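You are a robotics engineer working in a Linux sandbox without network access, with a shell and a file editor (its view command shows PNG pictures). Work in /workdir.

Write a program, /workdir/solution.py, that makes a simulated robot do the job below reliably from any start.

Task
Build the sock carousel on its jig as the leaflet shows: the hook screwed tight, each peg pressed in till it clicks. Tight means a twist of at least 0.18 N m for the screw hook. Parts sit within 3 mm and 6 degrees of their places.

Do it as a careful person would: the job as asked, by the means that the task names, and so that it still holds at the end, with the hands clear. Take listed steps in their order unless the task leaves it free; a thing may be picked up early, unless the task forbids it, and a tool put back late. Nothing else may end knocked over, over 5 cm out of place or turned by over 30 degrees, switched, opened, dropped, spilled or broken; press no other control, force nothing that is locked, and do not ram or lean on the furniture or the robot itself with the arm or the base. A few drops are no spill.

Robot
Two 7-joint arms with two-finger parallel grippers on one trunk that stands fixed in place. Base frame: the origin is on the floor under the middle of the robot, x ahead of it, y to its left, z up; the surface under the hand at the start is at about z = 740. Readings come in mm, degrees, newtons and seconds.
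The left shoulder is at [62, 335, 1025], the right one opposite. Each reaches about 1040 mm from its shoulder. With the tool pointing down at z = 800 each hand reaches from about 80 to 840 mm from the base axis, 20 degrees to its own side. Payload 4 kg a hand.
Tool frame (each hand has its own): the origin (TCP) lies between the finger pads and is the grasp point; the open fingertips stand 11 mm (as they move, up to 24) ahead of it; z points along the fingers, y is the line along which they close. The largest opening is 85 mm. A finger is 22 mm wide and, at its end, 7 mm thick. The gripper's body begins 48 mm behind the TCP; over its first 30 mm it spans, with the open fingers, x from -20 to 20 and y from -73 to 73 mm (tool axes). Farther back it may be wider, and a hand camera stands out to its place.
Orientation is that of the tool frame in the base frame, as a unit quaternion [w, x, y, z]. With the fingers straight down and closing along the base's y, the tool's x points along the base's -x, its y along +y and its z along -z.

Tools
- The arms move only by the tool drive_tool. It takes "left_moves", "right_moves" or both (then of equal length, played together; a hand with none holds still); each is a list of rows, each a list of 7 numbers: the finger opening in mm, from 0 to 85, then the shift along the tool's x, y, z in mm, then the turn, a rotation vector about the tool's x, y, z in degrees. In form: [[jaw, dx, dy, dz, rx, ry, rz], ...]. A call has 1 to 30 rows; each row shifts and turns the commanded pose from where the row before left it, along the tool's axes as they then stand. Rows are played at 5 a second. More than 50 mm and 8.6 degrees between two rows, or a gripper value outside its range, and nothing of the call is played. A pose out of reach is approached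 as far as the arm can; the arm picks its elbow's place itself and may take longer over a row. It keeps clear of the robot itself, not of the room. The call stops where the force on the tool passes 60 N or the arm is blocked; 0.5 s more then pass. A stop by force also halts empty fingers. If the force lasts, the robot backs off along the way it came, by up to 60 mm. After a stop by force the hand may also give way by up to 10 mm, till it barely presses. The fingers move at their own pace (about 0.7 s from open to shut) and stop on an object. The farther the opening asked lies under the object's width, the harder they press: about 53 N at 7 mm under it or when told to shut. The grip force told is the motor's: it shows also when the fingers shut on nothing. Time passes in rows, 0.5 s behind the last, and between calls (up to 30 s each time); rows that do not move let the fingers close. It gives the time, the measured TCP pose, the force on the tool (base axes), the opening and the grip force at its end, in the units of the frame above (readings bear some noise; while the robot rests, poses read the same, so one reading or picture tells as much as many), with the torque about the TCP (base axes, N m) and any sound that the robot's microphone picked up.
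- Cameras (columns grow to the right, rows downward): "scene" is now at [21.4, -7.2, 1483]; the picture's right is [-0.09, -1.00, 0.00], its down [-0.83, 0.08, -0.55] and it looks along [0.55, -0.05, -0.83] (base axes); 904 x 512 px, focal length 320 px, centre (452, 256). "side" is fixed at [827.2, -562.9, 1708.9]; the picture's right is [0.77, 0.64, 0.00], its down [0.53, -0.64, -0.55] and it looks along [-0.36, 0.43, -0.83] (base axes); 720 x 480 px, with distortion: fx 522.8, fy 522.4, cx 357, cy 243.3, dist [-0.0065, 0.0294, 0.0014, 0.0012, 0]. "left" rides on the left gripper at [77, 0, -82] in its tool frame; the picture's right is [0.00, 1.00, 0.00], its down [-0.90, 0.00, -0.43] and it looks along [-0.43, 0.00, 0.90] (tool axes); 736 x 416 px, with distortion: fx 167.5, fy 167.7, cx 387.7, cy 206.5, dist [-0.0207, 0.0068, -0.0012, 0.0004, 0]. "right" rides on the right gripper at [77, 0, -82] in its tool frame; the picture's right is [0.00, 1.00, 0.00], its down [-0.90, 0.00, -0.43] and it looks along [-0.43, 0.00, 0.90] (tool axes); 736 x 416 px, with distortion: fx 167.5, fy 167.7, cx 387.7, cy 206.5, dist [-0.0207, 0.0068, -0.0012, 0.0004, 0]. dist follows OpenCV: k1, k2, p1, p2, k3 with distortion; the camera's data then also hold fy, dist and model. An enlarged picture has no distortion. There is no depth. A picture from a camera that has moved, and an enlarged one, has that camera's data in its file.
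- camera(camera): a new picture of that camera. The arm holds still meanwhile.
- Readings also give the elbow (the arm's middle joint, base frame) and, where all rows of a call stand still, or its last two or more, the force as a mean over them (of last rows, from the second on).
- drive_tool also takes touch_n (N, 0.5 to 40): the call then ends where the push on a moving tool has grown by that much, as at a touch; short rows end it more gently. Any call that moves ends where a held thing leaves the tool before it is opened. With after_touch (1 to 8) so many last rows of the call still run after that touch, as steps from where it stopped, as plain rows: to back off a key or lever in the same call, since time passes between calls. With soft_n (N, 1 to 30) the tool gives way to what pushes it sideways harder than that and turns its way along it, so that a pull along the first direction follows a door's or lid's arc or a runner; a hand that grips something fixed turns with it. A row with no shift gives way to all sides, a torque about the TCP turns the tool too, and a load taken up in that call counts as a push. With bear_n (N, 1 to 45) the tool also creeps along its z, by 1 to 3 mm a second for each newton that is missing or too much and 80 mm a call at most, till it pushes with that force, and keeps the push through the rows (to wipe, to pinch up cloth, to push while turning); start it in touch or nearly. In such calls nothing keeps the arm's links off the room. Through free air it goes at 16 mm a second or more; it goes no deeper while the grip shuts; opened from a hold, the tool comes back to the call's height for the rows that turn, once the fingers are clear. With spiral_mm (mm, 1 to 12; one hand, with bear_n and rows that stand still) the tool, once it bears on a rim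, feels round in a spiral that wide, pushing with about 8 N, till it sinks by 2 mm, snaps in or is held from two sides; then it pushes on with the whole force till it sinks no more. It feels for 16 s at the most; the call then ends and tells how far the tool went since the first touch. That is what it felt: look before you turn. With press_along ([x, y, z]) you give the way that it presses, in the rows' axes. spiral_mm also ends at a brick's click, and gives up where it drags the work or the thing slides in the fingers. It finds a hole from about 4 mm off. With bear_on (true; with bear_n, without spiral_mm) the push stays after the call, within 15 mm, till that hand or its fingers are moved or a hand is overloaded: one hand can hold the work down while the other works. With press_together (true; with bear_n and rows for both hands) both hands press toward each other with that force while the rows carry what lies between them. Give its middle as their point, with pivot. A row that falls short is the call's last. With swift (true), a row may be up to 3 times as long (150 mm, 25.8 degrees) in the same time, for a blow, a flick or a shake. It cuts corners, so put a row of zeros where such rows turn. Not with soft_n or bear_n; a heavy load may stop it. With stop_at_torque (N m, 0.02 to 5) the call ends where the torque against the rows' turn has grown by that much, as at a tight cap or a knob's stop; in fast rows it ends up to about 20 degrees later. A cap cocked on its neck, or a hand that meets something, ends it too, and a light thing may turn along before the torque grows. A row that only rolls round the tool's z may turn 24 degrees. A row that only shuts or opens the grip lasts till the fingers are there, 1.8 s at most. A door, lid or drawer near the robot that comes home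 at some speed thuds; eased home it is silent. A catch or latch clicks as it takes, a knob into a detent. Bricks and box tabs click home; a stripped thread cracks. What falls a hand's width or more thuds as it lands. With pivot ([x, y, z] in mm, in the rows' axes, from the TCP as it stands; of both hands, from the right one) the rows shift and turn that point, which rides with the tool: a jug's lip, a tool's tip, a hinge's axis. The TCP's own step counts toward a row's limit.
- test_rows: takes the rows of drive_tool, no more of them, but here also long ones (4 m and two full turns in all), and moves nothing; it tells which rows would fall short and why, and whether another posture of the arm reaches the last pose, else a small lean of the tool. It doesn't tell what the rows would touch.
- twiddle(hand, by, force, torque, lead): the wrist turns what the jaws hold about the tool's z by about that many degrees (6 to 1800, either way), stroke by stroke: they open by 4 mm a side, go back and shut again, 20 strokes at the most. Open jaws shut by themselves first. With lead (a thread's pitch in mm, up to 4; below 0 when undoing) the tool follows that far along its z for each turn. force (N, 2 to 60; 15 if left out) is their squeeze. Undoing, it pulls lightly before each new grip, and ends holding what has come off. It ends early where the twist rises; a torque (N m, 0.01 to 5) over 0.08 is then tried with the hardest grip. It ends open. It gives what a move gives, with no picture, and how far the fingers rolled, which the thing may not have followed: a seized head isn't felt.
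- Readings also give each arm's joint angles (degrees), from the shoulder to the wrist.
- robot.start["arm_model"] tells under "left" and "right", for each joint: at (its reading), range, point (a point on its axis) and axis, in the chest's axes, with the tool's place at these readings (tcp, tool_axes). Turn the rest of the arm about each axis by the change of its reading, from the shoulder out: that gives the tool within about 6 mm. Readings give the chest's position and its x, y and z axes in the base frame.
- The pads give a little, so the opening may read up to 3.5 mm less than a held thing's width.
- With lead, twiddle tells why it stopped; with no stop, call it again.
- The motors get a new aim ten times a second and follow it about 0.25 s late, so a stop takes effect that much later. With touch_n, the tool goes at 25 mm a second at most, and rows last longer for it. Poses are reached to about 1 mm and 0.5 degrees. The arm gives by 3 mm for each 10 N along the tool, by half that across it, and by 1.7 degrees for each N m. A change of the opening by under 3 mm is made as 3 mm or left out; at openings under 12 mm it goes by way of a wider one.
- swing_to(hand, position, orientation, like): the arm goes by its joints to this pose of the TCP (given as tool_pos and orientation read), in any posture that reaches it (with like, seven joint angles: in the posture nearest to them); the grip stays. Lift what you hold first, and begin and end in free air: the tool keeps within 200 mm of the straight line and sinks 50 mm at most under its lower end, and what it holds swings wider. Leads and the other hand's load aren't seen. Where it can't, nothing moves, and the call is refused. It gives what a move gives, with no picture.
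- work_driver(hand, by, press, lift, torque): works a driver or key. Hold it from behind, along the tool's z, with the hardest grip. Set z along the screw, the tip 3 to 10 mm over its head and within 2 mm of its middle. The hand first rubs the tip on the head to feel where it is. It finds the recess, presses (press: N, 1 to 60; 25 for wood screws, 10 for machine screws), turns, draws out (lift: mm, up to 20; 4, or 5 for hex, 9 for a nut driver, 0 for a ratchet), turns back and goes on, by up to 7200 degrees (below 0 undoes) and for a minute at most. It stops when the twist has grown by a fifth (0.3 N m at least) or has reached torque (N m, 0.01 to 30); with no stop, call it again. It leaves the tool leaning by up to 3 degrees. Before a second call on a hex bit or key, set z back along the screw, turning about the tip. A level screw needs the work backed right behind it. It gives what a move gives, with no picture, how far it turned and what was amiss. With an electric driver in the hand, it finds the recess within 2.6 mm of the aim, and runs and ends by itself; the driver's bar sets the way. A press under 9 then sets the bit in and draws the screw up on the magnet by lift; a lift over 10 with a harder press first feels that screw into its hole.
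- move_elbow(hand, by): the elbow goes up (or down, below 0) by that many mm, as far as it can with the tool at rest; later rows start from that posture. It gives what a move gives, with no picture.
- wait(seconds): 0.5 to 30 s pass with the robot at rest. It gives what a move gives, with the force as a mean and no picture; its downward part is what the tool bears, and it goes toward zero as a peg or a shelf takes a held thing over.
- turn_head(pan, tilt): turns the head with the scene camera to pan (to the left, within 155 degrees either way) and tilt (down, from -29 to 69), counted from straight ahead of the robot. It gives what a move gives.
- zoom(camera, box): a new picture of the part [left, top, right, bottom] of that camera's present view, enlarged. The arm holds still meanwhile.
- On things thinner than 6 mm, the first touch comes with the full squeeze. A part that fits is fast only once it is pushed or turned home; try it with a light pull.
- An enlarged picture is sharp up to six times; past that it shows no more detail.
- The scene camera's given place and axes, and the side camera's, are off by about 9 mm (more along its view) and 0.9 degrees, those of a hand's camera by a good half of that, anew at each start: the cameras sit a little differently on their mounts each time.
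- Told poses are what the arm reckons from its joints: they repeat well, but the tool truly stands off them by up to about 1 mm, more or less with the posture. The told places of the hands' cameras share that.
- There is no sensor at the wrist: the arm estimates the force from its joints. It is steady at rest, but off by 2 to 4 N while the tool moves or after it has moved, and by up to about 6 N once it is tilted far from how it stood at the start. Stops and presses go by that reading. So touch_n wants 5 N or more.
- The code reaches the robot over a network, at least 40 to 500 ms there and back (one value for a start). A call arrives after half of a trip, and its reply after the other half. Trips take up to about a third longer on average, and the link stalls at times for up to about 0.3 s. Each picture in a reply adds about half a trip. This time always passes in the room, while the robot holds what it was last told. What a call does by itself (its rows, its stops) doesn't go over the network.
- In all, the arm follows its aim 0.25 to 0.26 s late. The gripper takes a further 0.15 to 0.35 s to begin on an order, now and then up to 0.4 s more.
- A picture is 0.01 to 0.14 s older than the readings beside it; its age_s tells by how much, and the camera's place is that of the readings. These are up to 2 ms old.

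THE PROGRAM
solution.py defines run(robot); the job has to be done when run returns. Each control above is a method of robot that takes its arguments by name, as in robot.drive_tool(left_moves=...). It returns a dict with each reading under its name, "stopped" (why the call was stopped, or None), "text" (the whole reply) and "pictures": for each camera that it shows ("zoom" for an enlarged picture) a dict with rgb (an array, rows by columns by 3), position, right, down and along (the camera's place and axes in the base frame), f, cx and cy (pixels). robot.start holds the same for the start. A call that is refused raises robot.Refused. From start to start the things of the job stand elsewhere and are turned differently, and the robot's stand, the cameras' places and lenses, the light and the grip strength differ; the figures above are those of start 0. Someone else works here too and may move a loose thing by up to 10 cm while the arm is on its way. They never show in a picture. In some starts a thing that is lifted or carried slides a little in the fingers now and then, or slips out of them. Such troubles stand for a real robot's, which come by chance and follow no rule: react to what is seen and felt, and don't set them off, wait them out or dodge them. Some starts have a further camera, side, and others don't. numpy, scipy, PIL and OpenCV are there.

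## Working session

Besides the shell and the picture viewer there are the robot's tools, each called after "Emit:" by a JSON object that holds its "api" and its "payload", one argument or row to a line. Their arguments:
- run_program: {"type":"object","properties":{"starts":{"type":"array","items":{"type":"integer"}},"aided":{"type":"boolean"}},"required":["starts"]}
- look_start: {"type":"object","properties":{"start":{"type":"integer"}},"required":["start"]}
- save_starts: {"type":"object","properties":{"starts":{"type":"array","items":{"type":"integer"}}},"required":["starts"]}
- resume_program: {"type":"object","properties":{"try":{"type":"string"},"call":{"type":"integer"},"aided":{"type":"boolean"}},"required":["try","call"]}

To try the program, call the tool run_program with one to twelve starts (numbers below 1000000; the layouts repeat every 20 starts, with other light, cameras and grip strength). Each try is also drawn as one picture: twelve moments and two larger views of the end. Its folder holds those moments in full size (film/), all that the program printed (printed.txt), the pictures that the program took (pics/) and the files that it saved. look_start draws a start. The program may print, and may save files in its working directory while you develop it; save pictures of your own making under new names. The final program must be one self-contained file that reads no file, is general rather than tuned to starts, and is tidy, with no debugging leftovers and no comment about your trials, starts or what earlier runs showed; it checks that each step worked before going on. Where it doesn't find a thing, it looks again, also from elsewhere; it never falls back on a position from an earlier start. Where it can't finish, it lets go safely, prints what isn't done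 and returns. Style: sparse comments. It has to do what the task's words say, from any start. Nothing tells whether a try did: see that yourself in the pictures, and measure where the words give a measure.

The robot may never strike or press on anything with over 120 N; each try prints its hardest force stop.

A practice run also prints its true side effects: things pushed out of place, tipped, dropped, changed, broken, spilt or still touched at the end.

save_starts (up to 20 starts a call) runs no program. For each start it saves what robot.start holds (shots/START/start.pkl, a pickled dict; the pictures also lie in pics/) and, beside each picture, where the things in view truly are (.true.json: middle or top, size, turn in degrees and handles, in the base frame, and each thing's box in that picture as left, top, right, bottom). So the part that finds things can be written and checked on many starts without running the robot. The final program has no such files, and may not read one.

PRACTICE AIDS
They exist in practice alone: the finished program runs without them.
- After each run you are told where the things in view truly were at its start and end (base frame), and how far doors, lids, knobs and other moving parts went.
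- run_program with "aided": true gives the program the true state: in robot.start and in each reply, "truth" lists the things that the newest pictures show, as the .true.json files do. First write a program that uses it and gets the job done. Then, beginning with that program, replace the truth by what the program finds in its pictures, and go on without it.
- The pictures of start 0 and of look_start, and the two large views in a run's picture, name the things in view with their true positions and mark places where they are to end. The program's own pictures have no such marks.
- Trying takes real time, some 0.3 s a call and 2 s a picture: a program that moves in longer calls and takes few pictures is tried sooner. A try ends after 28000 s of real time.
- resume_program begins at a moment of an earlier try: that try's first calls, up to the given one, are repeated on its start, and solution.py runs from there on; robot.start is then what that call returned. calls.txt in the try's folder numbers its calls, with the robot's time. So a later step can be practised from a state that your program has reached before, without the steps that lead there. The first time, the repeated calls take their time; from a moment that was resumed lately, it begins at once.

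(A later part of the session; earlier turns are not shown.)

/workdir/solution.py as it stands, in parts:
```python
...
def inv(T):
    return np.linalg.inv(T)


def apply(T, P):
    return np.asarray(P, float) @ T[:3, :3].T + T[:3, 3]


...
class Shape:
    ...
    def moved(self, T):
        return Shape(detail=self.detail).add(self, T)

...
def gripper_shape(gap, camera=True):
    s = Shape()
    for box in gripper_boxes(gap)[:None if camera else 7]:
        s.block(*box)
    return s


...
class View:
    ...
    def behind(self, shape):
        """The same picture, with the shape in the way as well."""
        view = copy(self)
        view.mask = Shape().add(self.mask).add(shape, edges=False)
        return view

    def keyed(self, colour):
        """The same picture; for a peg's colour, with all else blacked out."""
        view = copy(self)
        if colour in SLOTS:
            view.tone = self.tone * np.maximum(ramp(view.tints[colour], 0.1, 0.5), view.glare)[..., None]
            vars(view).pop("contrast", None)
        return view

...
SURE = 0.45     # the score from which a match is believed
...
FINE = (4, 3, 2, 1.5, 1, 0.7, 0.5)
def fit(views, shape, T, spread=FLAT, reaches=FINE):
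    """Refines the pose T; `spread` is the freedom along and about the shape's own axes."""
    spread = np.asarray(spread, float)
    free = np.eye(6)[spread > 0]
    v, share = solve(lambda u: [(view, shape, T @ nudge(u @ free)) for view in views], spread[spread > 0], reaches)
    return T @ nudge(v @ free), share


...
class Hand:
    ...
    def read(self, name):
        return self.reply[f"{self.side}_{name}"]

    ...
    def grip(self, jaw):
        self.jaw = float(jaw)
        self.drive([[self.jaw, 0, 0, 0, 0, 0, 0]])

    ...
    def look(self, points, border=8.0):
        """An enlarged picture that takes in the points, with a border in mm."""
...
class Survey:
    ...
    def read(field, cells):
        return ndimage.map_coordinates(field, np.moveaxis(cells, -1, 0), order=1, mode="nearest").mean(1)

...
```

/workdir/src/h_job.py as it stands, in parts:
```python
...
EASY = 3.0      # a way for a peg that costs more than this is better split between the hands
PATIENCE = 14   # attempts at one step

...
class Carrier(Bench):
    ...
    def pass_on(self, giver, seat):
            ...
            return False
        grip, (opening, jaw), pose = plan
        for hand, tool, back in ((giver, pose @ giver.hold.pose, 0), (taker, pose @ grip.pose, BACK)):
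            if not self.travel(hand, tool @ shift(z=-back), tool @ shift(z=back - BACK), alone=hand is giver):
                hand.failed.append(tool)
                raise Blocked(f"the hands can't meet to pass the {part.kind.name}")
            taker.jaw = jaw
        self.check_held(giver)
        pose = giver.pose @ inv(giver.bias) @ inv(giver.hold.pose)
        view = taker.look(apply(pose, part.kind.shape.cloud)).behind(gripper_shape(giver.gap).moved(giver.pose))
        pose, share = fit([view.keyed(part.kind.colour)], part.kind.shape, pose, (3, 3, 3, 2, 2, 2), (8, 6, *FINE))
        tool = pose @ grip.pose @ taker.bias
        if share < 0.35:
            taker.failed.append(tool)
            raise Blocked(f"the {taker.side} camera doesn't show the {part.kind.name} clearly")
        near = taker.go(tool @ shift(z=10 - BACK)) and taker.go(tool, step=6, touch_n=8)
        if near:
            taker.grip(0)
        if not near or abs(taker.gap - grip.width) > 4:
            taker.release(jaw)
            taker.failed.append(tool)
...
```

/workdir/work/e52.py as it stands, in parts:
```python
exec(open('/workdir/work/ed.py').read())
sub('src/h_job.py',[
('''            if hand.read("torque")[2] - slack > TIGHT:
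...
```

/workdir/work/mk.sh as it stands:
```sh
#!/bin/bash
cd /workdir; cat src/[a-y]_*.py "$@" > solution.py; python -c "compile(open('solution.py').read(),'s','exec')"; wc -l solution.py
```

```bash
cd /workdir && cat src/f_find.py src/e_hand.py src/y_run.py
```

```text
# ---------------------------------------------------------------- finding things

CELL = 2.5
GROUND = np.stack(np.meshgrid(np.arange(80, 980, CELL), np.arange(-720, 720, CELL)), -1)


def footprint(shape, T, half):
    return shape.outline(lambda points: apply(T, points)[:, :2] / CELL + half, (2 * half + 1,) * 2)


def grown(mask, mm):
    return cv2.dilate(mask, cv2.getStructuringElement(cv2.MORPH_ELLIPSE, (2 * int(mm / CELL) + 1,) * 2))


class Survey:
    """Pictures of the table from above, merged into ground plans."""

    def __init__(self, views):
        self.views = views
        self.known = Shape()

    def plan(self, colour, height):
        points = np.dstack([GROUND, np.full(GROUND.shape[:2], TABLE + height)])
        total, weight = np.zeros(GROUND.shape[:2], np.float32), 1e-6
        for view in self.views:
            pixels = view.project(points)
            free = 1 - Shape().add(view.mask).add(self.known).outline(view.project, view.size)
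            steep = unit(view.eye - points)[..., 2] ** 12
            w = view.sample(cv2.erode(free, None).astype(np.float32), pixels) * view.inside(pixels) * steep
            total += w * view.sample(view.tints[colour].astype(np.float32), pixels)
            weight = weight + w
        return (total / weight).astype(np.float32)

    def search(self, colour, height, shape, yaws, count=1, rim=None):
        """The best places on the table for the shape, with their scores."""
        plan = self.plan(colour, height)
        half = int((np.linalg.norm(shape.cloud[:, :2], axis=1).max() + 30) / CELL)
        best, turned = np.full(plan.shape, -1.0), np.zeros(plan.shape)
        for yaw in yaws:
            own = footprint(shape, turn(z=yaw), half)
            band = footprint(rim, turn(z=yaw), half) if rim else grown(own, 13) - grown(own, 3)
            score = cv2.filter2D(plan, -1, own / own.sum() - band / band.sum(), borderType=cv2.BORDER_CONSTANT)
            turned[score > best] = yaw
            best = np.maximum(best, score)
        found = []
        for _ in range(count):
            cell = np.unravel_index(best.argmax(), best.shape)
            T = shift(*GROUND[cell], TABLE) @ turn(z=turned[cell])
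            found.append((best[cell], T))
            taken = shape.outline(lambda p: (apply(T, p)[:, :2] - GROUND[0, 0]) / CELL, best.shape[::-1])
            best[(grown(taken, 15) > 0) | (np.linalg.norm(GROUND - GROUND[cell], axis=2) < 20)] = -1
        return found

    def showing(self, shape, T, count=1):
        """The pictures that show the shape at T best."""
        points = apply(T, shape.cloud)

        def worth(view):
            seen = view.inside(view.project(points)) & ~view.mask.hides(view.eye, points)
            seen &= ~self.known.hides(view.eye, points, -3)
            return seen.mean() ** 2 * view.f / np.linalg.norm(view.eye - T[:3, 3]) ** 2
        return sorted(self.views, key=worth, reverse=True)[:count]

    def confirmed(self, shape, guesses, spread=FLAT):
        """The pose, of (score, pose) guesses, that colours and edges bear out best, or None."""
        tried = [(score, *fit(self.showing(shape, T), shape, T, spread, (16, 12, 10, *COARSE)))
                 for score, T in guesses if score > 0.2]
        score, T, share = max(tried, key=lambda entry: entry[0] + entry[2], default=(0, None, 0))
        return T if score + share > 0.9 else None

    def jig(self):
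        guesses = self.search("wood", 12, board_shape(), range(-45, 45, 3), 3)
        return self.confirmed(JIG, [(score, T @ turn(z=45)) for score, T in guesses], (20, 20, 5, 0, 0, 10))

    def rest(self):
        return self.confirmed(REST, self.search("wood", 70, REST, range(0, 180, 4), 4))

    def leaflet(self):
        foot, front = Shape(), Shape()
        foot.block(2, 22, -210, 210, 0, 1)
        front.block(-22, -2, -210, 210, 0, 1)
        (score, T), = self.search("white", 0, foot, range(-50, 51, 2), rim=front)
        return fit(self.showing(LEAFLET, T, 3), LEAFLET, T, FLAT, COARSE)[0] if score > 0.25 else None

    def pegs(self, rest):
        """The pegs that stand in the rest."""
        found = []
        for hole in HOLES:
            views = self.showing(HEAD, rest @ hole, 2)
            share, colour = max((colour_share([view], HEAD, rest @ hole, colour), colour)
                                for colour in SLOTS for view in views)
            if share > 0.35:
                found.append(Part(KINDS[colour], rest @ hole))
        return found

    def lying(self, wanted):
        """Parts that lie on the table, as many of each kind as `wanted` lists at the most."""
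        guesses = []
        for kind in dict.fromkeys(wanted):
            for lie in (lie for lie in kind.lies if lie.yaws):
                for score, ground in self.search(kind.colour, lie.height, lie.shape, lie.yaws, 6):
                    if score > 0.42:
                        edges, _, ground = best_lie(self.showing(lie.shape, ground), [lie], ground, COARSE)
                        guesses.append((score + edges, Part(kind, ground @ lie.pose, lie)))
        found, wanted = [], list(wanted)
        for score, part in sorted(guesses, key=lambda guess: -guess[0]):
            if score > 0.85 and part.kind in wanted and not any(overlap(part, other) for other in found):
                wanted.remove(part.kind)
                found.append(part)
        return found


def overlap(a, b):
    points = apply(inv(b.pose) @ a.pose, a.kind.shape.cloud)
    return np.mean(b.kind.shape.clearance(points) < 5) > 0.3


def carve(views, colour, points, alike):
    """Which points may, and which seem to, lie in something of this colour other than the things `alike`."""
    seen, agree, fresh = np.zeros((3, len(points)))
    for view in views:
        pixels = view.project(points)
        clear = view.inside(pixels) & ~view.mask.hides(view.eye, points, 1.0)
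        tinted = clear & (view.sample(view.tints[colour].astype(np.float32), pixels) > 0.35)
        known = cv2.dilate(alike.outline(view.project, view.size), None, iterations=3)
        seen += clear
        agree += tinted
        fresh += tinted & (view.sample(known, pixels) == 0)
    may = agree >= 0.8 * seen
    return may, may & (fresh >= 2)


def lattice(low, high, step):
    return np.stack(np.meshgrid(*[np.arange(a, b, step) for a, b in zip(low, high)], indexing="ij"), -1)


def lumps(grid, solid):
    """The connected sets of solid points, the largest first."""
    labels, count = ndimage.label(solid.reshape(grid.shape[:3]), np.ones((3, 3, 3)))
    sizes = np.bincount(labels.ravel(), minlength=count + 1)[1:]
    return [grid[labels == k + 1] for k in np.argsort(-sizes)[:8] if sizes[k] >= 5]


def traces(views, colour, alike):
    """Spots, on the table or up on something, where an unknown thing of this colour seems to be."""
    grid = lattice((*GROUND[0, 0], TABLE + 4), (*GROUND[-1, -1], TABLE + 150), 7)
    return [lump.mean(0) for lump in lumps(grid, carve(views, colour, grid.reshape(-1, 3), alike)[1])]


def likely_poses(shape, grid, may, lump, count):
    """Poses in which the shape covers the lump and keeps to where it may be, found by random climbs."""
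    rng, step = np.random.default_rng(0), grid[0, 0, 1, 2] - grid[0, 0, 0, 2]
    middle = shape.cloud.mean(0)
    own = lattice(shape.cloud.min(0) - 30, shape.cloud.max(0) + 30, 2)
    gaps = np.maximum(shape.clearance(own.reshape(-1, 3)), 0).reshape(own.shape[:3])
    body, lump = rng.choice(own[gaps == 0], 120) - middle, rng.choice(lump, 120)
    outside = ndimage.distance_transform_edt(~may.reshape(grid.shape[:3])) * step

    def read(field, cells):
        return ndimage.map_coordinates(field, np.moveaxis(cells, -1, 0), order=1, mode="nearest").mean(1)

    def cost(turns, places):
        R = turns.as_matrix()
        world = body @ R.transpose(0, 2, 1) + places[:, None]
        inner = (lump - places[:, None]) @ R + middle
        return (read(outside, (world - grid[0, 0, 0]) / step) + np.maximum(TABLE - world[..., 2], 0).mean(1)
                + 0.5 * read(gaps, (inner - own[0, 0, 0]) / 2))

    turns, places = Rotation.from_quat(rng.normal(size=(200, 4))), np.tile(lump.mean(0), (200, 1))
    costs = cost(turns, places)
    for size in np.geomspace(1, 0.05, 250):
        tried = (Rotation.from_rotvec(rng.normal(0, 0.5 * size, (200, 3))) * turns,
                 places + rng.normal(0, 7 * size, (200, 3)))
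        new = cost(*tried)
        better = (new < costs)[:, None]
        turns = Rotation.from_quat(np.where(better, tried[0].as_quat(), turns.as_quat()))
        places, costs = np.where(better, tried[1], places), np.minimum(new, costs)
    poses = []
    for k in np.argsort(costs):
        T = shift(*places[k]) @ turn(*turns[int(k)].as_rotvec(degrees=True)) @ shift(*-middle)
        if len(poses) < count and all(apart(T, U)[0] > 8 or apart(T, U)[1] > 18 for U in poses):
            poses.append(T)
    return poses


def stray_pose(views, kind, spot, alike):
    """The score and the pose of a part that lies in any way near the spot."""
    grid = lattice((*spot[:2] - 100, TABLE + 1.5), (*spot[:2] + 100, TABLE + 200), 3)
    may, seems = carve(views, kind.colour, grid.reshape(-1, 3), alike)
    found = lumps(grid, seems)
    if not found:
        return 0.0, None
    lump = max(found, key=lambda points: len(points) ** 0.5 / (25 + np.linalg.norm(points.mean(0) - spot)))
    free = (6, 6, 6, 12, 12, 12)
    rough = [match(views[::2], kind.shape, T, free, COARSE) for T in likely_poses(kind.shape, grid, may, lump, 24)]
    rough.sort(key=lambda entry: -entry[0])
    middle = shift(*(kind.shape.cloud.min(0) + kind.shape.cloud.max(0)) / 2)
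    twins = [rough[0][1] @ middle @ turn(*half) @ inv(middle) for half in 180 * np.eye(3)]
    return max((match(views, kind.shape, T, free) for T in [T for _, T in rough[:4]] + twins),
               key=lambda entry: entry[0])


# ---------------------------------------------------------------- the hands

WRIST, UPPER_ARM, FOREARM = 310.0, 421.0, 314.0
NEAR, FAR = 275.0, 722.0
PARKED = [-30, 15, -10, 95, 2, 71, -10]
MISSES = 2      # after so many failures to put a part in, it is set down and taken anew


class Mishap(Exception):
    """A step went wrong, perhaps at a spot; a new look and another attempt may mend it."""

    def __init__(self, text, spot=None):
        super().__init__(text)
        self.spot = spot


class Blocked(Mishap):
    """A hand can't get somewhere, but nothing has changed."""


def clicks_in(reply):
    return str(reply.get("heard")).count("snap")


class Hand:
    def __init__(self, robot, side):
        self.robot, self.side = robot, side
        self.sign = 1 if side == "left" else -1
        self.shoulder = np.array([62.0, 335.0 * self.sign, 1025.0])
        self.lens = robot.start["pictures"][side]
        self.reply = robot.start
        self.aim = self.pose
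        self.jaw = 85.0
        self.mount = np.eye(4)      # how the camera truly sits
        self.bias = np.eye(4)       # from the pose that the camera gives to the one that is read
        self.jig = None             # the jig as this hand sees it
        self.part = self.hold = None
        self.clicks = 0
        self.misses = 0             # how often the held part failed to go in
        self.failed = []            # tool poses at which something went wrong
        off = apply(inv(self.pose @ CAMERA), self.lens["position"])
        self.offset = off - np.clip(off, -1.5, 1.5)     # of the camera's told place from the usual one
        self.grey = table_colour(View(self.lens, self).behind(gripper_shape(self.gap, False).moved(self.pose)))

    def read(self, name):
        return self.reply[f"{self.side}_{name}"]

    @property
    def pose(self):
        w, x, y, z = self.read("orientation")
        T = shift(*self.read("tool_pos"))
        T[:3, :3] = Rotation.from_quat([x, y, z, w]).as_matrix()
        return T

    @property
    def gap(self):
        return round(self.read("finger_gap"))

    @property
    def force(self):
        return np.array(self.read("force"))

    def posture(self, T):
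        """The wrist's distance from the shoulder, its bend and its roll, with the elbow up."""
        x, y, z = T[:3, :3].T
        way = T[:3, 3] - WRIST * z - self.shoulder
        reach, (c, s) = np.linalg.norm(way), way[:2] / np.hypot(*way[:2])
        pitch = np.arcsin(way[2] / reach) - np.arccos(np.clip(
            (reach ** 2 + FOREARM ** 2 - UPPER_ARM ** 2) / (2 * reach * FOREARM), -1, 1))
        bend = np.arccos(np.clip(z @ [c * np.cos(pitch), s * np.cos(pitch), np.sin(pitch)], -1, 1))
        ahead = np.array([c, s, -0.6])
        return reach, np.degrees(bend), np.degrees(np.arctan2(ahead @ y, ahead @ x))

    def strain(self, T):
        reach, bend, roll = self.posture(T)
        if not (NEAR < reach < FAR and bend < 112 and abs(roll) < 168):
            return np.inf
        return (2 * ramp(reach, 670, FAR) ** 2 + 2 * ramp(-reach, -350, -NEAR) + ramp(bend, 95, 112)
                + ramp(abs(roll), 110, 168))

    def doubt(self, T):
        return 2.5 * sum(distance < 25 and angle < 12 for distance, angle in (apart(T, U) for U in self.failed))

    def within_reach(self, T):
        way = T[:3, 3] - WRIST * T[:3, 2] - self.shoulder
        reach = np.linalg.norm(way)
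        if reach > FAR:
            return shift(*way[:2] * (np.sqrt(FAR ** 2 - way[2] ** 2) / np.hypot(*way[:2]) - 1)) @ T
        return shift(*way * max(NEAR / reach - 1, 0)) @ T

    def rows(self, poses, step=48.0, spin=8.4):
        """Rows through the poses and the aim after each; rounding is carried into the next row."""
        rows, aims, last = [], [self.aim], self.aim
        for goal in poses:
            way, swing = goal[:3, 3] - last[:3, 3], rotvec(inv(last) @ goal)
            n = int(max(1, np.ceil(np.linalg.norm(way) / step), np.ceil(np.linalg.norm(swing) / spin)))
            for part in np.arange(1, n + 1) / n:
                move = inv(aims[-1]) @ shift(*way * part) @ last @ turn(*swing * part)
                row = np.r_[move[:3, 3].round(1), rotvec(move).round(2)]
                rows.append([self.jaw, *row.tolist()])
                aims.append(aims[-1] @ nudge(row))
            last = goal
        return rows, aims

    def can(self, poses):
        rows, _ = self.rows(poses[::-(len(poses) // 28 + 1)][::-1], 1000, 170)
        return "would fall short" not in self.robot.test_rows(**{f"{self.side}_moves": rows})["text"]

    def drive(self, rows, **options):
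        self.reply = self.robot.drive_tool(**{f"{self.side}_moves": rows}, **options)
        self.clicks += clicks_in(self.reply)
        return self.reply

    def swing(self, T, joints):
        x, y, z, w = Rotation.from_matrix(T[:3, :3]).as_quat().tolist()
        self.reply = self.robot.swing_to(hand=self.side, position=T[:3, 3].tolist(), orientation=[w, x, y, z],
                                         like=joints)
        self.aim = self.pose

    def go(self, *poses, step=48.0, spin=8.4, **options):
        """Moves through the poses; False where it was stopped or fell short."""
        rows, aims = self.rows(poses, step, spin)
        for part in np.array_split(np.arange(len(rows)), -(-len(rows) // 30)):
            reply = self.drive([rows[k] for k in part], **options)
            first, self.aim = aims[part[0]], aims[part[-1] + 1]
            if reply["stopped"] or "out of reach" in reply["text"]:
                if "row's line" in str(reply["stopped"]) and len(poses) == 1:
                    way = unit(self.aim[:3, 3] - first[:3, 3])
                    self.aim = shift(*way * (way @ (self.pose - self.aim)[:3, 3])) @ self.aim
                else:
                    self.aim = self.pose
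                self.check_hold()
                return False
        self.check_hold()
        return True

    def rise(self, height, step=15.0):
        return self.go(shift(z=height) @ self.aim, step=step)

    def settle(self, T):
        """Comes to the pose more closely than a single move does."""
        self.go(T @ inv(self.pose) @ self.aim, step=4)
        for gain in (0.5, 1, 1, 1):
            miss = (T - self.pose)[:2, 3]
            if np.hypot(*miss) < 0.35:
                break
            aim = shift(*gain * miss) @ self.aim
            self.go(shift(0, 3, 4) @ aim, shift(z=2) @ aim, aim, step=1.7)

    def pause(self):
        self.drive([[self.jaw, 0, 0, 0, 0, 0, 0]] * 2)

    def grip(self, jaw):
        self.jaw = float(jaw)
        self.drive([[self.jaw, 0, 0, 0, 0, 0, 0]])

    def check_hold(self):
        if self.part and (self.gap < self.hold.width - 4 or "left the tool" in str(self.reply["stopped"])):
            name = self.part.kind.name
            self.grip(0)
            self.hold.width, self.misses = self.gap, MISSES
            if self.gap < 3:
                self.part = None
            raise Mishap(f"the {name} has slipped in or out of the {self.side} hand")

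    def release(self, jaw):
        self.part = None
        self.grip(jaw)

    @property
    def load(self):
        """The held part in the tool's frame."""
        return self.part.kind.shape.moved(inv(self.hold.pose)) if self.part else Shape()

    def look(self, points, border=8.0):
        """An enlarged picture that takes in the points, with a border in mm."""
        size = np.array(self.lens["rgb"].shape[1::-1])
        q = apply(inv(self.pose @ CAMERA @ self.mount), points)
        scale = self.lens["f"] / np.maximum(q[:, 2:], 20)
        pixels = scale * q[:, :2] + [self.lens["cx"], self.lens["cy"]]
        low, high = (pixels - scale * border).min(0), (pixels + scale * border).max(0)
        return self.zoom((low + high) / 2, ((high - low) / size).max())

    def zoom(self, middle, share):
        size = np.array(self.lens["rgb"].shape[1::-1])
        half = size / 2 * np.clip(share, 1 / 6, 0.9)
        middle = np.clip(middle, half, size - half)
        box = np.round(np.r_[middle - half, middle + half]).astype(int).tolist()
        view = View(self.robot.zoom(camera=self.side, box=box)["pictures"]["zoom"], self)
        view.mask.add(gripper_shape(self.gap, False), view.tool).add(self.load, view.tool, False)
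        self.bias = inv(view.tool) @ self.pose
        return view


def run(robot):
    job = Builder(robot)
    try:
        job.build()
        print("The carousel is built.")
    except GiveUp as reason:
        print(f"Stopped: {reason}. Not done:", ", ".join(seat.kind.name for seat in job.seats if not seat.done))
    job.finish()
```

```bash
cd /workdir && python - <<'E'
p='src/h_job.py'; s=open(p).read()
old='''        pose = giver.pose @ inv(giver.bias) @ inv(giver.hold.pose)
        view = taker.look(apply(pose, part.kind.shape.cloud)).behind(gripper_shape(giver.gap).moved(giver.pose))
        pose, share = fit([view.keyed(part.kind.colour)], part.kind.shape, pose, (3, 3, 3, 2, 2, 2), (8, 6, *FINE))
        tool = pose @ grip.pose @ taker.bias
'''
new='''        shape, believed = part.kind.shape, giver.pose @ inv(giver.bias) @ inv(giver.hold.pose)
        view = taker.look(apply(believed, shape.cloud)).behind(gripper_shape(giver.gap).moved(giver.pose))
        views = [view.keyed(part.kind.colour)]
        pose, share = fit(views, shape, believed, (3, 3, 3, 2, 2, 2), (8, 6, *FINE))
        if share < SURE and (wider := fit(views, shape, believed, (6, 6, 6, 3, 3, 3), (16, 12, 8, 6, *FINE)))[1] > 0.6:
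            pose, share = wider
        tool = pose @ grip.pose @ taker.bias
'''
assert old in s
s=s.replace(old,new).replace("PATIENCE = 14   #","PATIENCE = 18   #")
open(p,'w').write(s)
E
work/mk.sh && python work/undef.py; awk 'length>120' solution.py | head; md5sum solution.py; cp -r src bak/src_061; cp solution.py bak/solution_061.py
```

```text
2201 solution.py
unused local back in add
unused local side in edges
unused local r in edges
unused local step in gripper_cloud
unused local middle in stray_pose
unused local x in overhead
unused local y in overhead
unused local now in open_seats
unused local last in open_seats
unused local grips in takes
unused local ends in plan_pick
unused local views in level
unused local start in twist
unused local gives in suited
unused globals {'run'}
unused methods []
long lines []
0cf5a1527e45380212554d847653d6c6  solution.py
```

```bash
cd /workdir && cat src/a_geo.py src/b_parts.py
```

```text
"""Builds the sock carousel: hub, four arms, cover, hook, red pegs, yellow pegs.

Lengths are mm, angles degrees. A pose is a 4x4 matrix in the base frame.
"""
from copy import copy
from functools import cache, cached_property, partial
from itertools import islice, product

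import cv2
import numpy as np
from scipy import ndimage
from scipy.optimize import linear_sum_assignment
from scipy.spatial.transform import Rotation

TABLE = 740.0


# ---------------------------------------------------------------- poses

def shift(x=0.0, y=0.0, z=0.0):
    T = np.eye(4)
    T[:3, 3] = x, y, z
    return T


def turn(x=0.0, y=0.0, z=0.0):
    T = np.eye(4)
    T[:3, :3] = Rotation.from_rotvec([x, y, z], degrees=True).as_matrix()
    return T


def nudge(v):
    return shift(*v[:3]) @ turn(*v[3:])


def inv(T):
    return np.linalg.inv(T)


def apply(T, P):
    return np.asarray(P, float) @ T[:3, :3].T + T[:3, 3]


def rotvec(T):
    return Rotation.from_matrix(T[:3, :3]).as_rotvec(degrees=True)


def heading(T):
    return np.degrees(np.arctan2(T[1, 0], T[0, 0]))


def tilt(T):
    return np.degrees(np.arccos(np.clip(T[2, 2], -1, 1)))


def wrap(a, period=360.0):
    return (a + period / 2) % period - period / 2


def ramp(value, low, high):
    return np.clip((value - low) / (high - low), 0, 1)


def unit(v):
    return v / np.maximum(np.linalg.norm(v, axis=-1, keepdims=True), 1e-9)


def apart(A, B):
    return np.linalg.norm(A[:3, 3] - B[:3, 3]), np.linalg.norm(rotvec(inv(A) @ B))


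FLIP = turn(y=180)


def downward(x, y, z, yaw=0.0):
    """A tool pose with the fingers down and the camera looking toward `yaw`."""
    return shift(x, y, z) @ turn(z=yaw) @ FLIP


def between(A, B, extra=0.0):
    """Tool poses from A to B, one row apart, turning `extra` degrees more than the shortest way."""
    ends = []
    for T in (A, B):
        lean = unit(np.cross([0, 0, -1], T[:3, 2])) * tilt(T @ FLIP)
        ends.append(np.r_[T[:3, 3], lean, heading(turn(*-lean) @ T @ FLIP)])
    way = ends[1] - ends[0]
    way[6] = wrap(way[6]) + extra
    n = int(max(np.linalg.norm(way[:3]) / 42, np.linalg.norm(way[3:]) / 7.8) + 0.99)
    steps = [ends[0] + way * k / n for k in range(1, n + 1)]
    return [nudge(v[:6]) @ turn(z=v[6]) @ FLIP for v in steps]


# ---------------------------------------------------------------- shapes

class Shape:
    """Edges to be seen, tubes whose outline is seen, and convex solids that hide things.

    `detail` is the share of the real thing's edges that the shape holds. `marks` are points that tell
    the two sides of a teal thing apart, each followed by 1 where it is bare and 0 where it has a label.
    """

    def __init__(self, step=1.5, detail=0.85):
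        self.step, self.detail = step, detail
        self.points, self.tangents = np.zeros((0, 3)), np.zeros((0, 3))
        self.cores, self.axes, self.radii = np.zeros((0, 3)), np.zeros((0, 3)), np.zeros(0)
        self.solids, self.corners, self.marks = [], [], np.zeros((0, 4))

    def _along(self, a, b):
        a, b = np.array(a, float), np.array(b, float)
        n = int(np.linalg.norm(b - a) / self.step + 0.37) + 1
        return a + np.outer((np.arange(n) + 1) / (n + 1), b - a), np.tile(unit(b - a), (n, 1))

    def _edge(self, points, tangents):
        self.points = np.vstack([self.points, points])
        self.tangents = np.vstack([self.tangents, tangents])

    def line(self, a, b):
        self._edge(*self._along(a, b))

    def rectangle(self, x0, x1, y0, y1, z):
        corners = [(x0, y0, z), (x1, y0, z), (x1, y1, z), (x0, y1, z)]
        for k in range(4):
            self.line(corners[k - 1], corners[k])

    def arc(self, x, y, z, r, start=0.0, end=360.0):
        n = max(8, int(np.radians(end - start) * r / self.step + 0.37))
        a = np.radians(start + (end - start) * (np.arange(n) + 0.5) / n)
        c, s = np.cos(a), np.sin(a)
        self._edge(np.c_[x + r * c, y + r * s, z + 0 * a], np.c_[-s, c, 0 * a])

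    def tube(self, a, b, r):
        cores, axes = self._along(a, b)
        self.cores = np.vstack([self.cores, cores])
        self.axes = np.vstack([self.axes, axes])
        self.radii = np.r_[self.radii, np.full(len(cores), r)]

    def prism(self, outline, z0, z1):
        a = np.array(outline, float)
        e = np.roll(a, -1, 0) - a
        n = unit(np.c_[e[:, 1], -e[:, 0], 0 * e[:, 0]])
        sides = np.c_[n, -(n[:, :2] * a).sum(1)]
        self.solids.append(np.vstack([sides, [0, 0, 1, -z1], [0, 0, -1, z0]]))
        self.corners.append(np.array([(x, y, z) for x, y in outline for z in (z0, z1)], float))

    def block(self, x0, x1, y0, y1, z0, z1):
        self.prism([(x0, y0), (x1, y0), (x1, y1), (x0, y1)], z0, z1)

    def drum(self, x, y, r, z0, z1, sides=16):
        a = np.arange(sides) * 2 * np.pi / sides
        self.prism(np.c_[x + r * np.cos(a), y + r * np.sin(a)], z0, z1)

    def box(self, x0, x1, y0, y1, z0, z1, foot=True):
        self.block(x0, x1, y0, y1, z0, z1)
        self.rectangle(x0, x1, y0, y1, z1)
        if foot:
            self.rectangle(x0, x1, y0, y1, z0)
        for x in (x0, x1):
            for y in (y0, y1):
                self.line((x, y, z0), (x, y, z1))

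    def cylinder(self, x, y, r, z0, z1, foot=True):
        self.drum(x, y, r, z0, z1, 24 if r > 10 else 8)
        self.arc(x, y, z1, r)
        if foot:
            self.arc(x, y, z0, r)
        self.tube((x, y, z0), (x, y, z1), r)

    def add(self, other, T=np.eye(4), edges=True):
        if edges:
            self._edge(apply(T, other.points), other.tangents @ T[:3, :3].T)
            self.cores = np.vstack([self.cores, apply(T, other.cores)])
            self.axes = np.vstack([self.axes, other.axes @ T[:3, :3].T])
            self.radii = np.r_[self.radii, other.radii]
            self.marks = np.vstack([self.marks, np.c_[apply(T, other.marks[:, :3]), other.marks[:, 3]]])
        back = inv(T)
        self.solids += [planes @ back for planes in other.solids]
        self.corners += [apply(T, corners) for corners in other.corners]
        return self

    def moved(self, T):
        return Shape(detail=self.detail).add(self, T)

    def edges(self, eye):
        ray = eye - self.cores
        ray -= self.axes * (ray * self.axes).sum(1, keepdims=True)
        sine = (self.radii / np.maximum(np.linalg.norm(ray, axis=1), self.radii + 0.1))[:, None]
        ray = unit(ray)
        side = np.cross(self.axes, ray) * np.sqrt(1 - sine ** 2)
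        r = self.radii[:, None]
        rims = [self.cores + r * (ray * sine + s * side) for s in (1, -1)]
        return np.vstack([self.points, *rims]), np.vstack([self.tangents, self.axes, self.axes])

    def depth(self, eye, rays, margin=0.0):
        """How far each ray, of unit length, goes before it meets a solid."""
        first = np.full(len(rays), np.inf)
        for planes, corners in zip(self.solids, self.corners):
            cone = unit(corners - eye)
            axis = unit(cone.sum(0))
            width = (cone @ axis).min()
            near = np.flatnonzero(rays @ axis > (width - 0.002 if width > 0 else -1))
            if len(near):
                rate = rays[near] @ planes[:, :3].T
                rate[np.abs(rate) < 1e-9] = 1e-9
                t = (margin - planes[:, :3] @ eye - planes[:, 3]) / rate
                enter = np.where(rate < 0, t, 0).max(1)
                enter[enter >= np.where(rate >= 0, t, np.inf).min(1)] = np.inf
                first[near] = np.minimum(first[near], enter)
        return first

    def hides(self, eye, points, margin=-0.3):
        return self.depth(eye, unit(points - eye), margin) < np.linalg.norm(points - eye, axis=1)

    def outline(self, project, size):
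        """The solids as a mask, given a projection of points to pixels."""
        mask = np.zeros(size[::-1], np.uint8)
        for corners in self.corners:
            pixels = np.clip(project(corners), -4000, 4000)
            cv2.fillConvexPoly(mask, cv2.convexHull(np.round(pixels * 8).astype(np.int32)), 1, cv2.LINE_8, 3)
        return mask

    def clearance(self, points, most=40.0):
        """About how far each point stands off the solids."""
        gaps = np.full(len(points), most)
        low, high = points.min(0) - most, points.max(0) + most
        for planes, corners in zip(self.solids, self.corners):
            if (corners.max(0) > low).all() and (corners.min(0) < high).all():
                gaps = np.minimum(gaps, (planes[:, :3] @ points.T + planes[:, 3:]).max(0))
        return gaps

    @cached_property
    def cloud(self):
        return np.vstack([*self.corners, self.points[::8]])


# ---------------------------------------------------------------- the kit and the gripper

def jig_shape():
    """Origin on the table under the key, x toward one of the forks."""
    s = Shape(3).add(board_shape(), turn(z=45))
    post, fork, screw = Shape(1.5), Shape(2), Shape()
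    post.cylinder(0, 0, 22, 12, 69.6)
    post.block(-8, 8, -8, 8, 70, 76)
    post.rectangle(-8, 8, -8, 8, 69.8)
    post.rectangle(-7, 7, -7, 7, 77)
    fork.block(109.6, 123.2, -17.9, 17.9, 12, 82)
    fork.rectangle(109.6, 123.2, -17.9, 17.9, 12)
    for x in (109.6, 123.2):
        fork.line((x, -11, 82.1), (x, 11, 82.1))
    for side in (1, -1):
        y0, y1 = sorted((14 * side, 17.9 * side))
        fork.block(109.6, 123.2, y0, y1, 82, 89.6)
        fork.rectangle(109.6, 123.2, y0, y1, 89.6)
        for x in (109.6, 123.2):
            fork.line((x, 17.9 * side, 12), (x, 17.9 * side, 89.6))
    screw.arc(100.3, 0, 12.5, 4.5)
    for k in range(4):
        s.add(fork, turn(z=90 * k)).add(screw, turn(z=90 * k + 45))
    return s.add(post)


def board_shape():
    s = Shape(3)
    s.box(-119.8, 119.8, -119.8, 119.8, 0, 12, foot=False)
    return s


def hub_shape():
    s, quarter = Shape(1.2), Shape(1.2)
    s.cylinder(0, 0, 29.1, -2, 10, foot=False)
    s.arc(0, 0, 0, 29.1)
    s.box(-9.7, 9.7, -9.7, 9.7, 10, 21.5)
    s.drum(0, 0, 4, 21.5, 44.4, 8)
    s.tube((0, 0, 21.5), (0, 0, 44.4), 4)
    s.arc(0, 0, 45.3, 3)
    corners = [(10.9, 10.9), (26.8, 10.9), (10.9, 26.8)]
    quarter.prism([*corners[:2], (20.4, 20.4), corners[2]], 10, 21.4)
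    for z in (10, 21.4):
        for end in corners[1:]:
            quarter.line((*corners[0], z), (*end, z))
    for corner in corners:
        quarter.line((*corner, 10), (*corner, 21.4))
    quarter.arc(0, 0, 21.4, 28.9, 22, 68)
    quarter.drum(20.1, 0, 2.7, 10, 17.8, 8)
    quarter.tube((20.1, 0, 10), (20.1, 0, 17.8), 2.75)
    quarter.arc(20.1, 0, 18.8, 2.2)
    for k in range(4):
        s.add(quarter, turn(z=90 * k))
    return Shape().add(s, shift(z=2))


def arm_shape():
    """Origin under the middle, x from the pin hole toward the tip."""
    s = Shape(1.5)
    s.box(-74.9, 74.9, -9.9, 9.9, 0, 12)
    s.rectangle(-52.2, -16, -2.05, 2.05, 12)
    s.marks = np.array([(x, 0, z, z == 0) for x in range(-49, -18, 2) for z in (0, 12)], float)
    for z in (0, 12):
        s.arc(-66, 0, z, 3.17)
        for x in SLOTS.values():
            s.rectangle(x - 10.5, x + 10.5, -5.2, 5.2, z)
    return s


def cover_shape():
    s = Shape(1.5)
    s.cylinder(0, 0, 29, 0, 10)
    s.arc(0, 0, 0, 4.5)
    s.arc(0, 0, 10, 4.5)
    return s


def hook_shape():
    """Origin under the nut, the ring in the x-z plane."""
    s = Shape(1.2, 0.35)
    s.cylinder(0, 0, 14.5, 0, 17.5)
    s.drum(0, 0, 12, 17.5, 19.2)
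    s.arc(0, 0, 19.2, 12.1)
    s.drum(0, 0, 2.5, 19, 34, 6)
    path = [(0, 0, 20.5), (0, 0, 34)]
    path += [(20.3 * np.cos(a), 0, 58 + 20.3 * np.sin(a)) for a in np.radians(np.linspace(-44, 188, 14))]
    for a, b in zip(path, path[1:]):
        s.tube(a, b, 3.3)
    for x, _, z in path[1:]:
        s.block(x - 2.2, x + 2.2, -2.2, 2.2, z - 2.2, z + 2.2)
    return s


def peg_head_shape():
    """Origin under the head, x along it; its edges are rounded."""
    s, r = Shape(1.0, 0.5), 1.8
    x, y, z0, z1 = 14 - r, 7 - r, r, 14 - r
    s.block(-14, 14, -y, y, z0, z1)
    s.block(-x, x, -7, 7, z0, z1)
    s.block(-x, x, -y, y, 0, 14)
    s.block(-13.3, 13.3, -6.3, 6.3, 0.7, 13.3)
    for a in (1, -1):
        for z in (z0, z1):
            s.tube((-x, a * y, z), (x, a * y, z), r)
            s.tube((a * x, -y, z), (a * x, y, z), r)
        for b in (1, -1):
            s.tube((a * x, b * y, z0), (a * x, b * y, z1), r)
    return s


def peg_shape():
    s, legs, face = peg_head_shape(), Shape(), Shape(1.5)
    s.block(-9.4, 9.4, -4.4, 4.4, -13, 0)
    s.rectangle(-3.5, 3.5, -4.4, 4.4, -59.6)
    legs.prism([(-9.5, -15), (-3.8, -59.6), (3.8, -59.6), (9.5, -15)], -4.4, 4.4)
    lines = [[(9.4, 0), (9.4, -13), (1.6, -13), (1.6, -29)], [(0, -44), (2.2, -47.5), (0, -51)],
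             [(2.4, -31), (6.3, -15), (9.5, -15), (5.7, -52), (3.5, -59.6)]]
    for line, side in product(lines, (1, -1)):
        for (x0, z0), (x1, z1) in zip(line, line[1:]):
            face.line((side * x0, z0, 0), (side * x1, z1, 0))
    face.arc(0, -34, 0, 2.3)
    return s.add(legs.add(face, shift(z=4.4)).add(face, shift(z=-4.4)), turn(x=90))


def rest_shape():
    s = Shape(3)
    s.block(-110, 110, -55, 55, 0, 70)
    s.rectangle(-110, 110, -55, 55, 70)
    return s


def leaflet_shape():
    """Origin on the table in the middle of the front edge, x toward the back."""
    s, side = Shape(5), Shape()
    side.prism([(0, 0), (195, 0), (124, 266)], -210, 210)
    s.line((0, -210, 0), (0, 210, 0))
    for y in (-210, 210):
        s.line((0, y, 0), (124, y, 266))
    return s.add(side, turn(x=90))


def finger_reach(gap):
    """How far the fingertips stand ahead of the TCP."""
    return min(24.2, -32.4 + np.sqrt(57.15 ** 2 - (gap / 2 - 5.3) ** 2))


def gripper_boxes(gap):
    """The two pads first, then the knuckles, the body, the camera and the wrist."""
    tip, y = finger_reach(gap), gap / 2
    finger = [(-11, 11, y, y + 9, tip - 37, tip), (-19, 19, y - 2, y + 22, tip - 58, tip - 37),
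              (-19, 19, 0, y / 2 + 47, -62, tip - 58)]
    boxes = [(x0, x1, *sorted((side * y0, side * y1)), z0, z1)
             for x0, x1, y0, y1, z0, z1 in finger for side in (1, -1)]
    return boxes + [(-20, 20, -65 - y / 4, 65 + y / 4, -95, -54), (64, 100, -15, 15, -118, -80),
                    (-55, 38, -38, 38, -125, -82), (-45, 80, -46, 46, -168, -125), (-45, 45, -45, 45, -310, -168)]


@cache
def gripper_shape(gap, camera=True):
    s = Shape()
    for box in gripper_boxes(gap)[:None if camera else 7]:
        s.block(*box)
    return s


@cache
def gripper_cloud(gap):
    """Points on the gripper, and the room that each needs."""
    points, needs = [], []
    for k, box in enumerate(gripper_boxes(gap)):
        low, high = np.reshape(box, (3, 2)).T
        step = 7 if k < 2 else 13 if k < 8 else 24
        grid = np.stack(np.meshgrid(*[np.linspace(a, b, int((b - a) / step) + 2) for a, b in zip(low, high)]), -1)
        points.append(grid[((grid == low) | (grid == high)).any(-1)])
        needs.append(np.full(len(points[-1]), 1.5 if k < 2 else 4.0 if k < 6 else 7.0))
    return np.vstack(points), np.concatenate(needs)


SLOTS = {"red": 4.2, "yellow": 56.1}
JIG, HUB, ARM, COVER, HOOK = jig_shape(), hub_shape(), arm_shape(), cover_shape(), hook_shape()
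HEAD, PEG, REST, LEAFLET = peg_head_shape(), peg_shape(), rest_shape(), leaflet_shape()
HOLES = [shift(x, y, 70) for x in (-75, -25, 25, 75) for y in (-30, 30)]
CAMERA = shift(77, 0, -82) @ turn(z=90) @ turn(x=-25.55)
```

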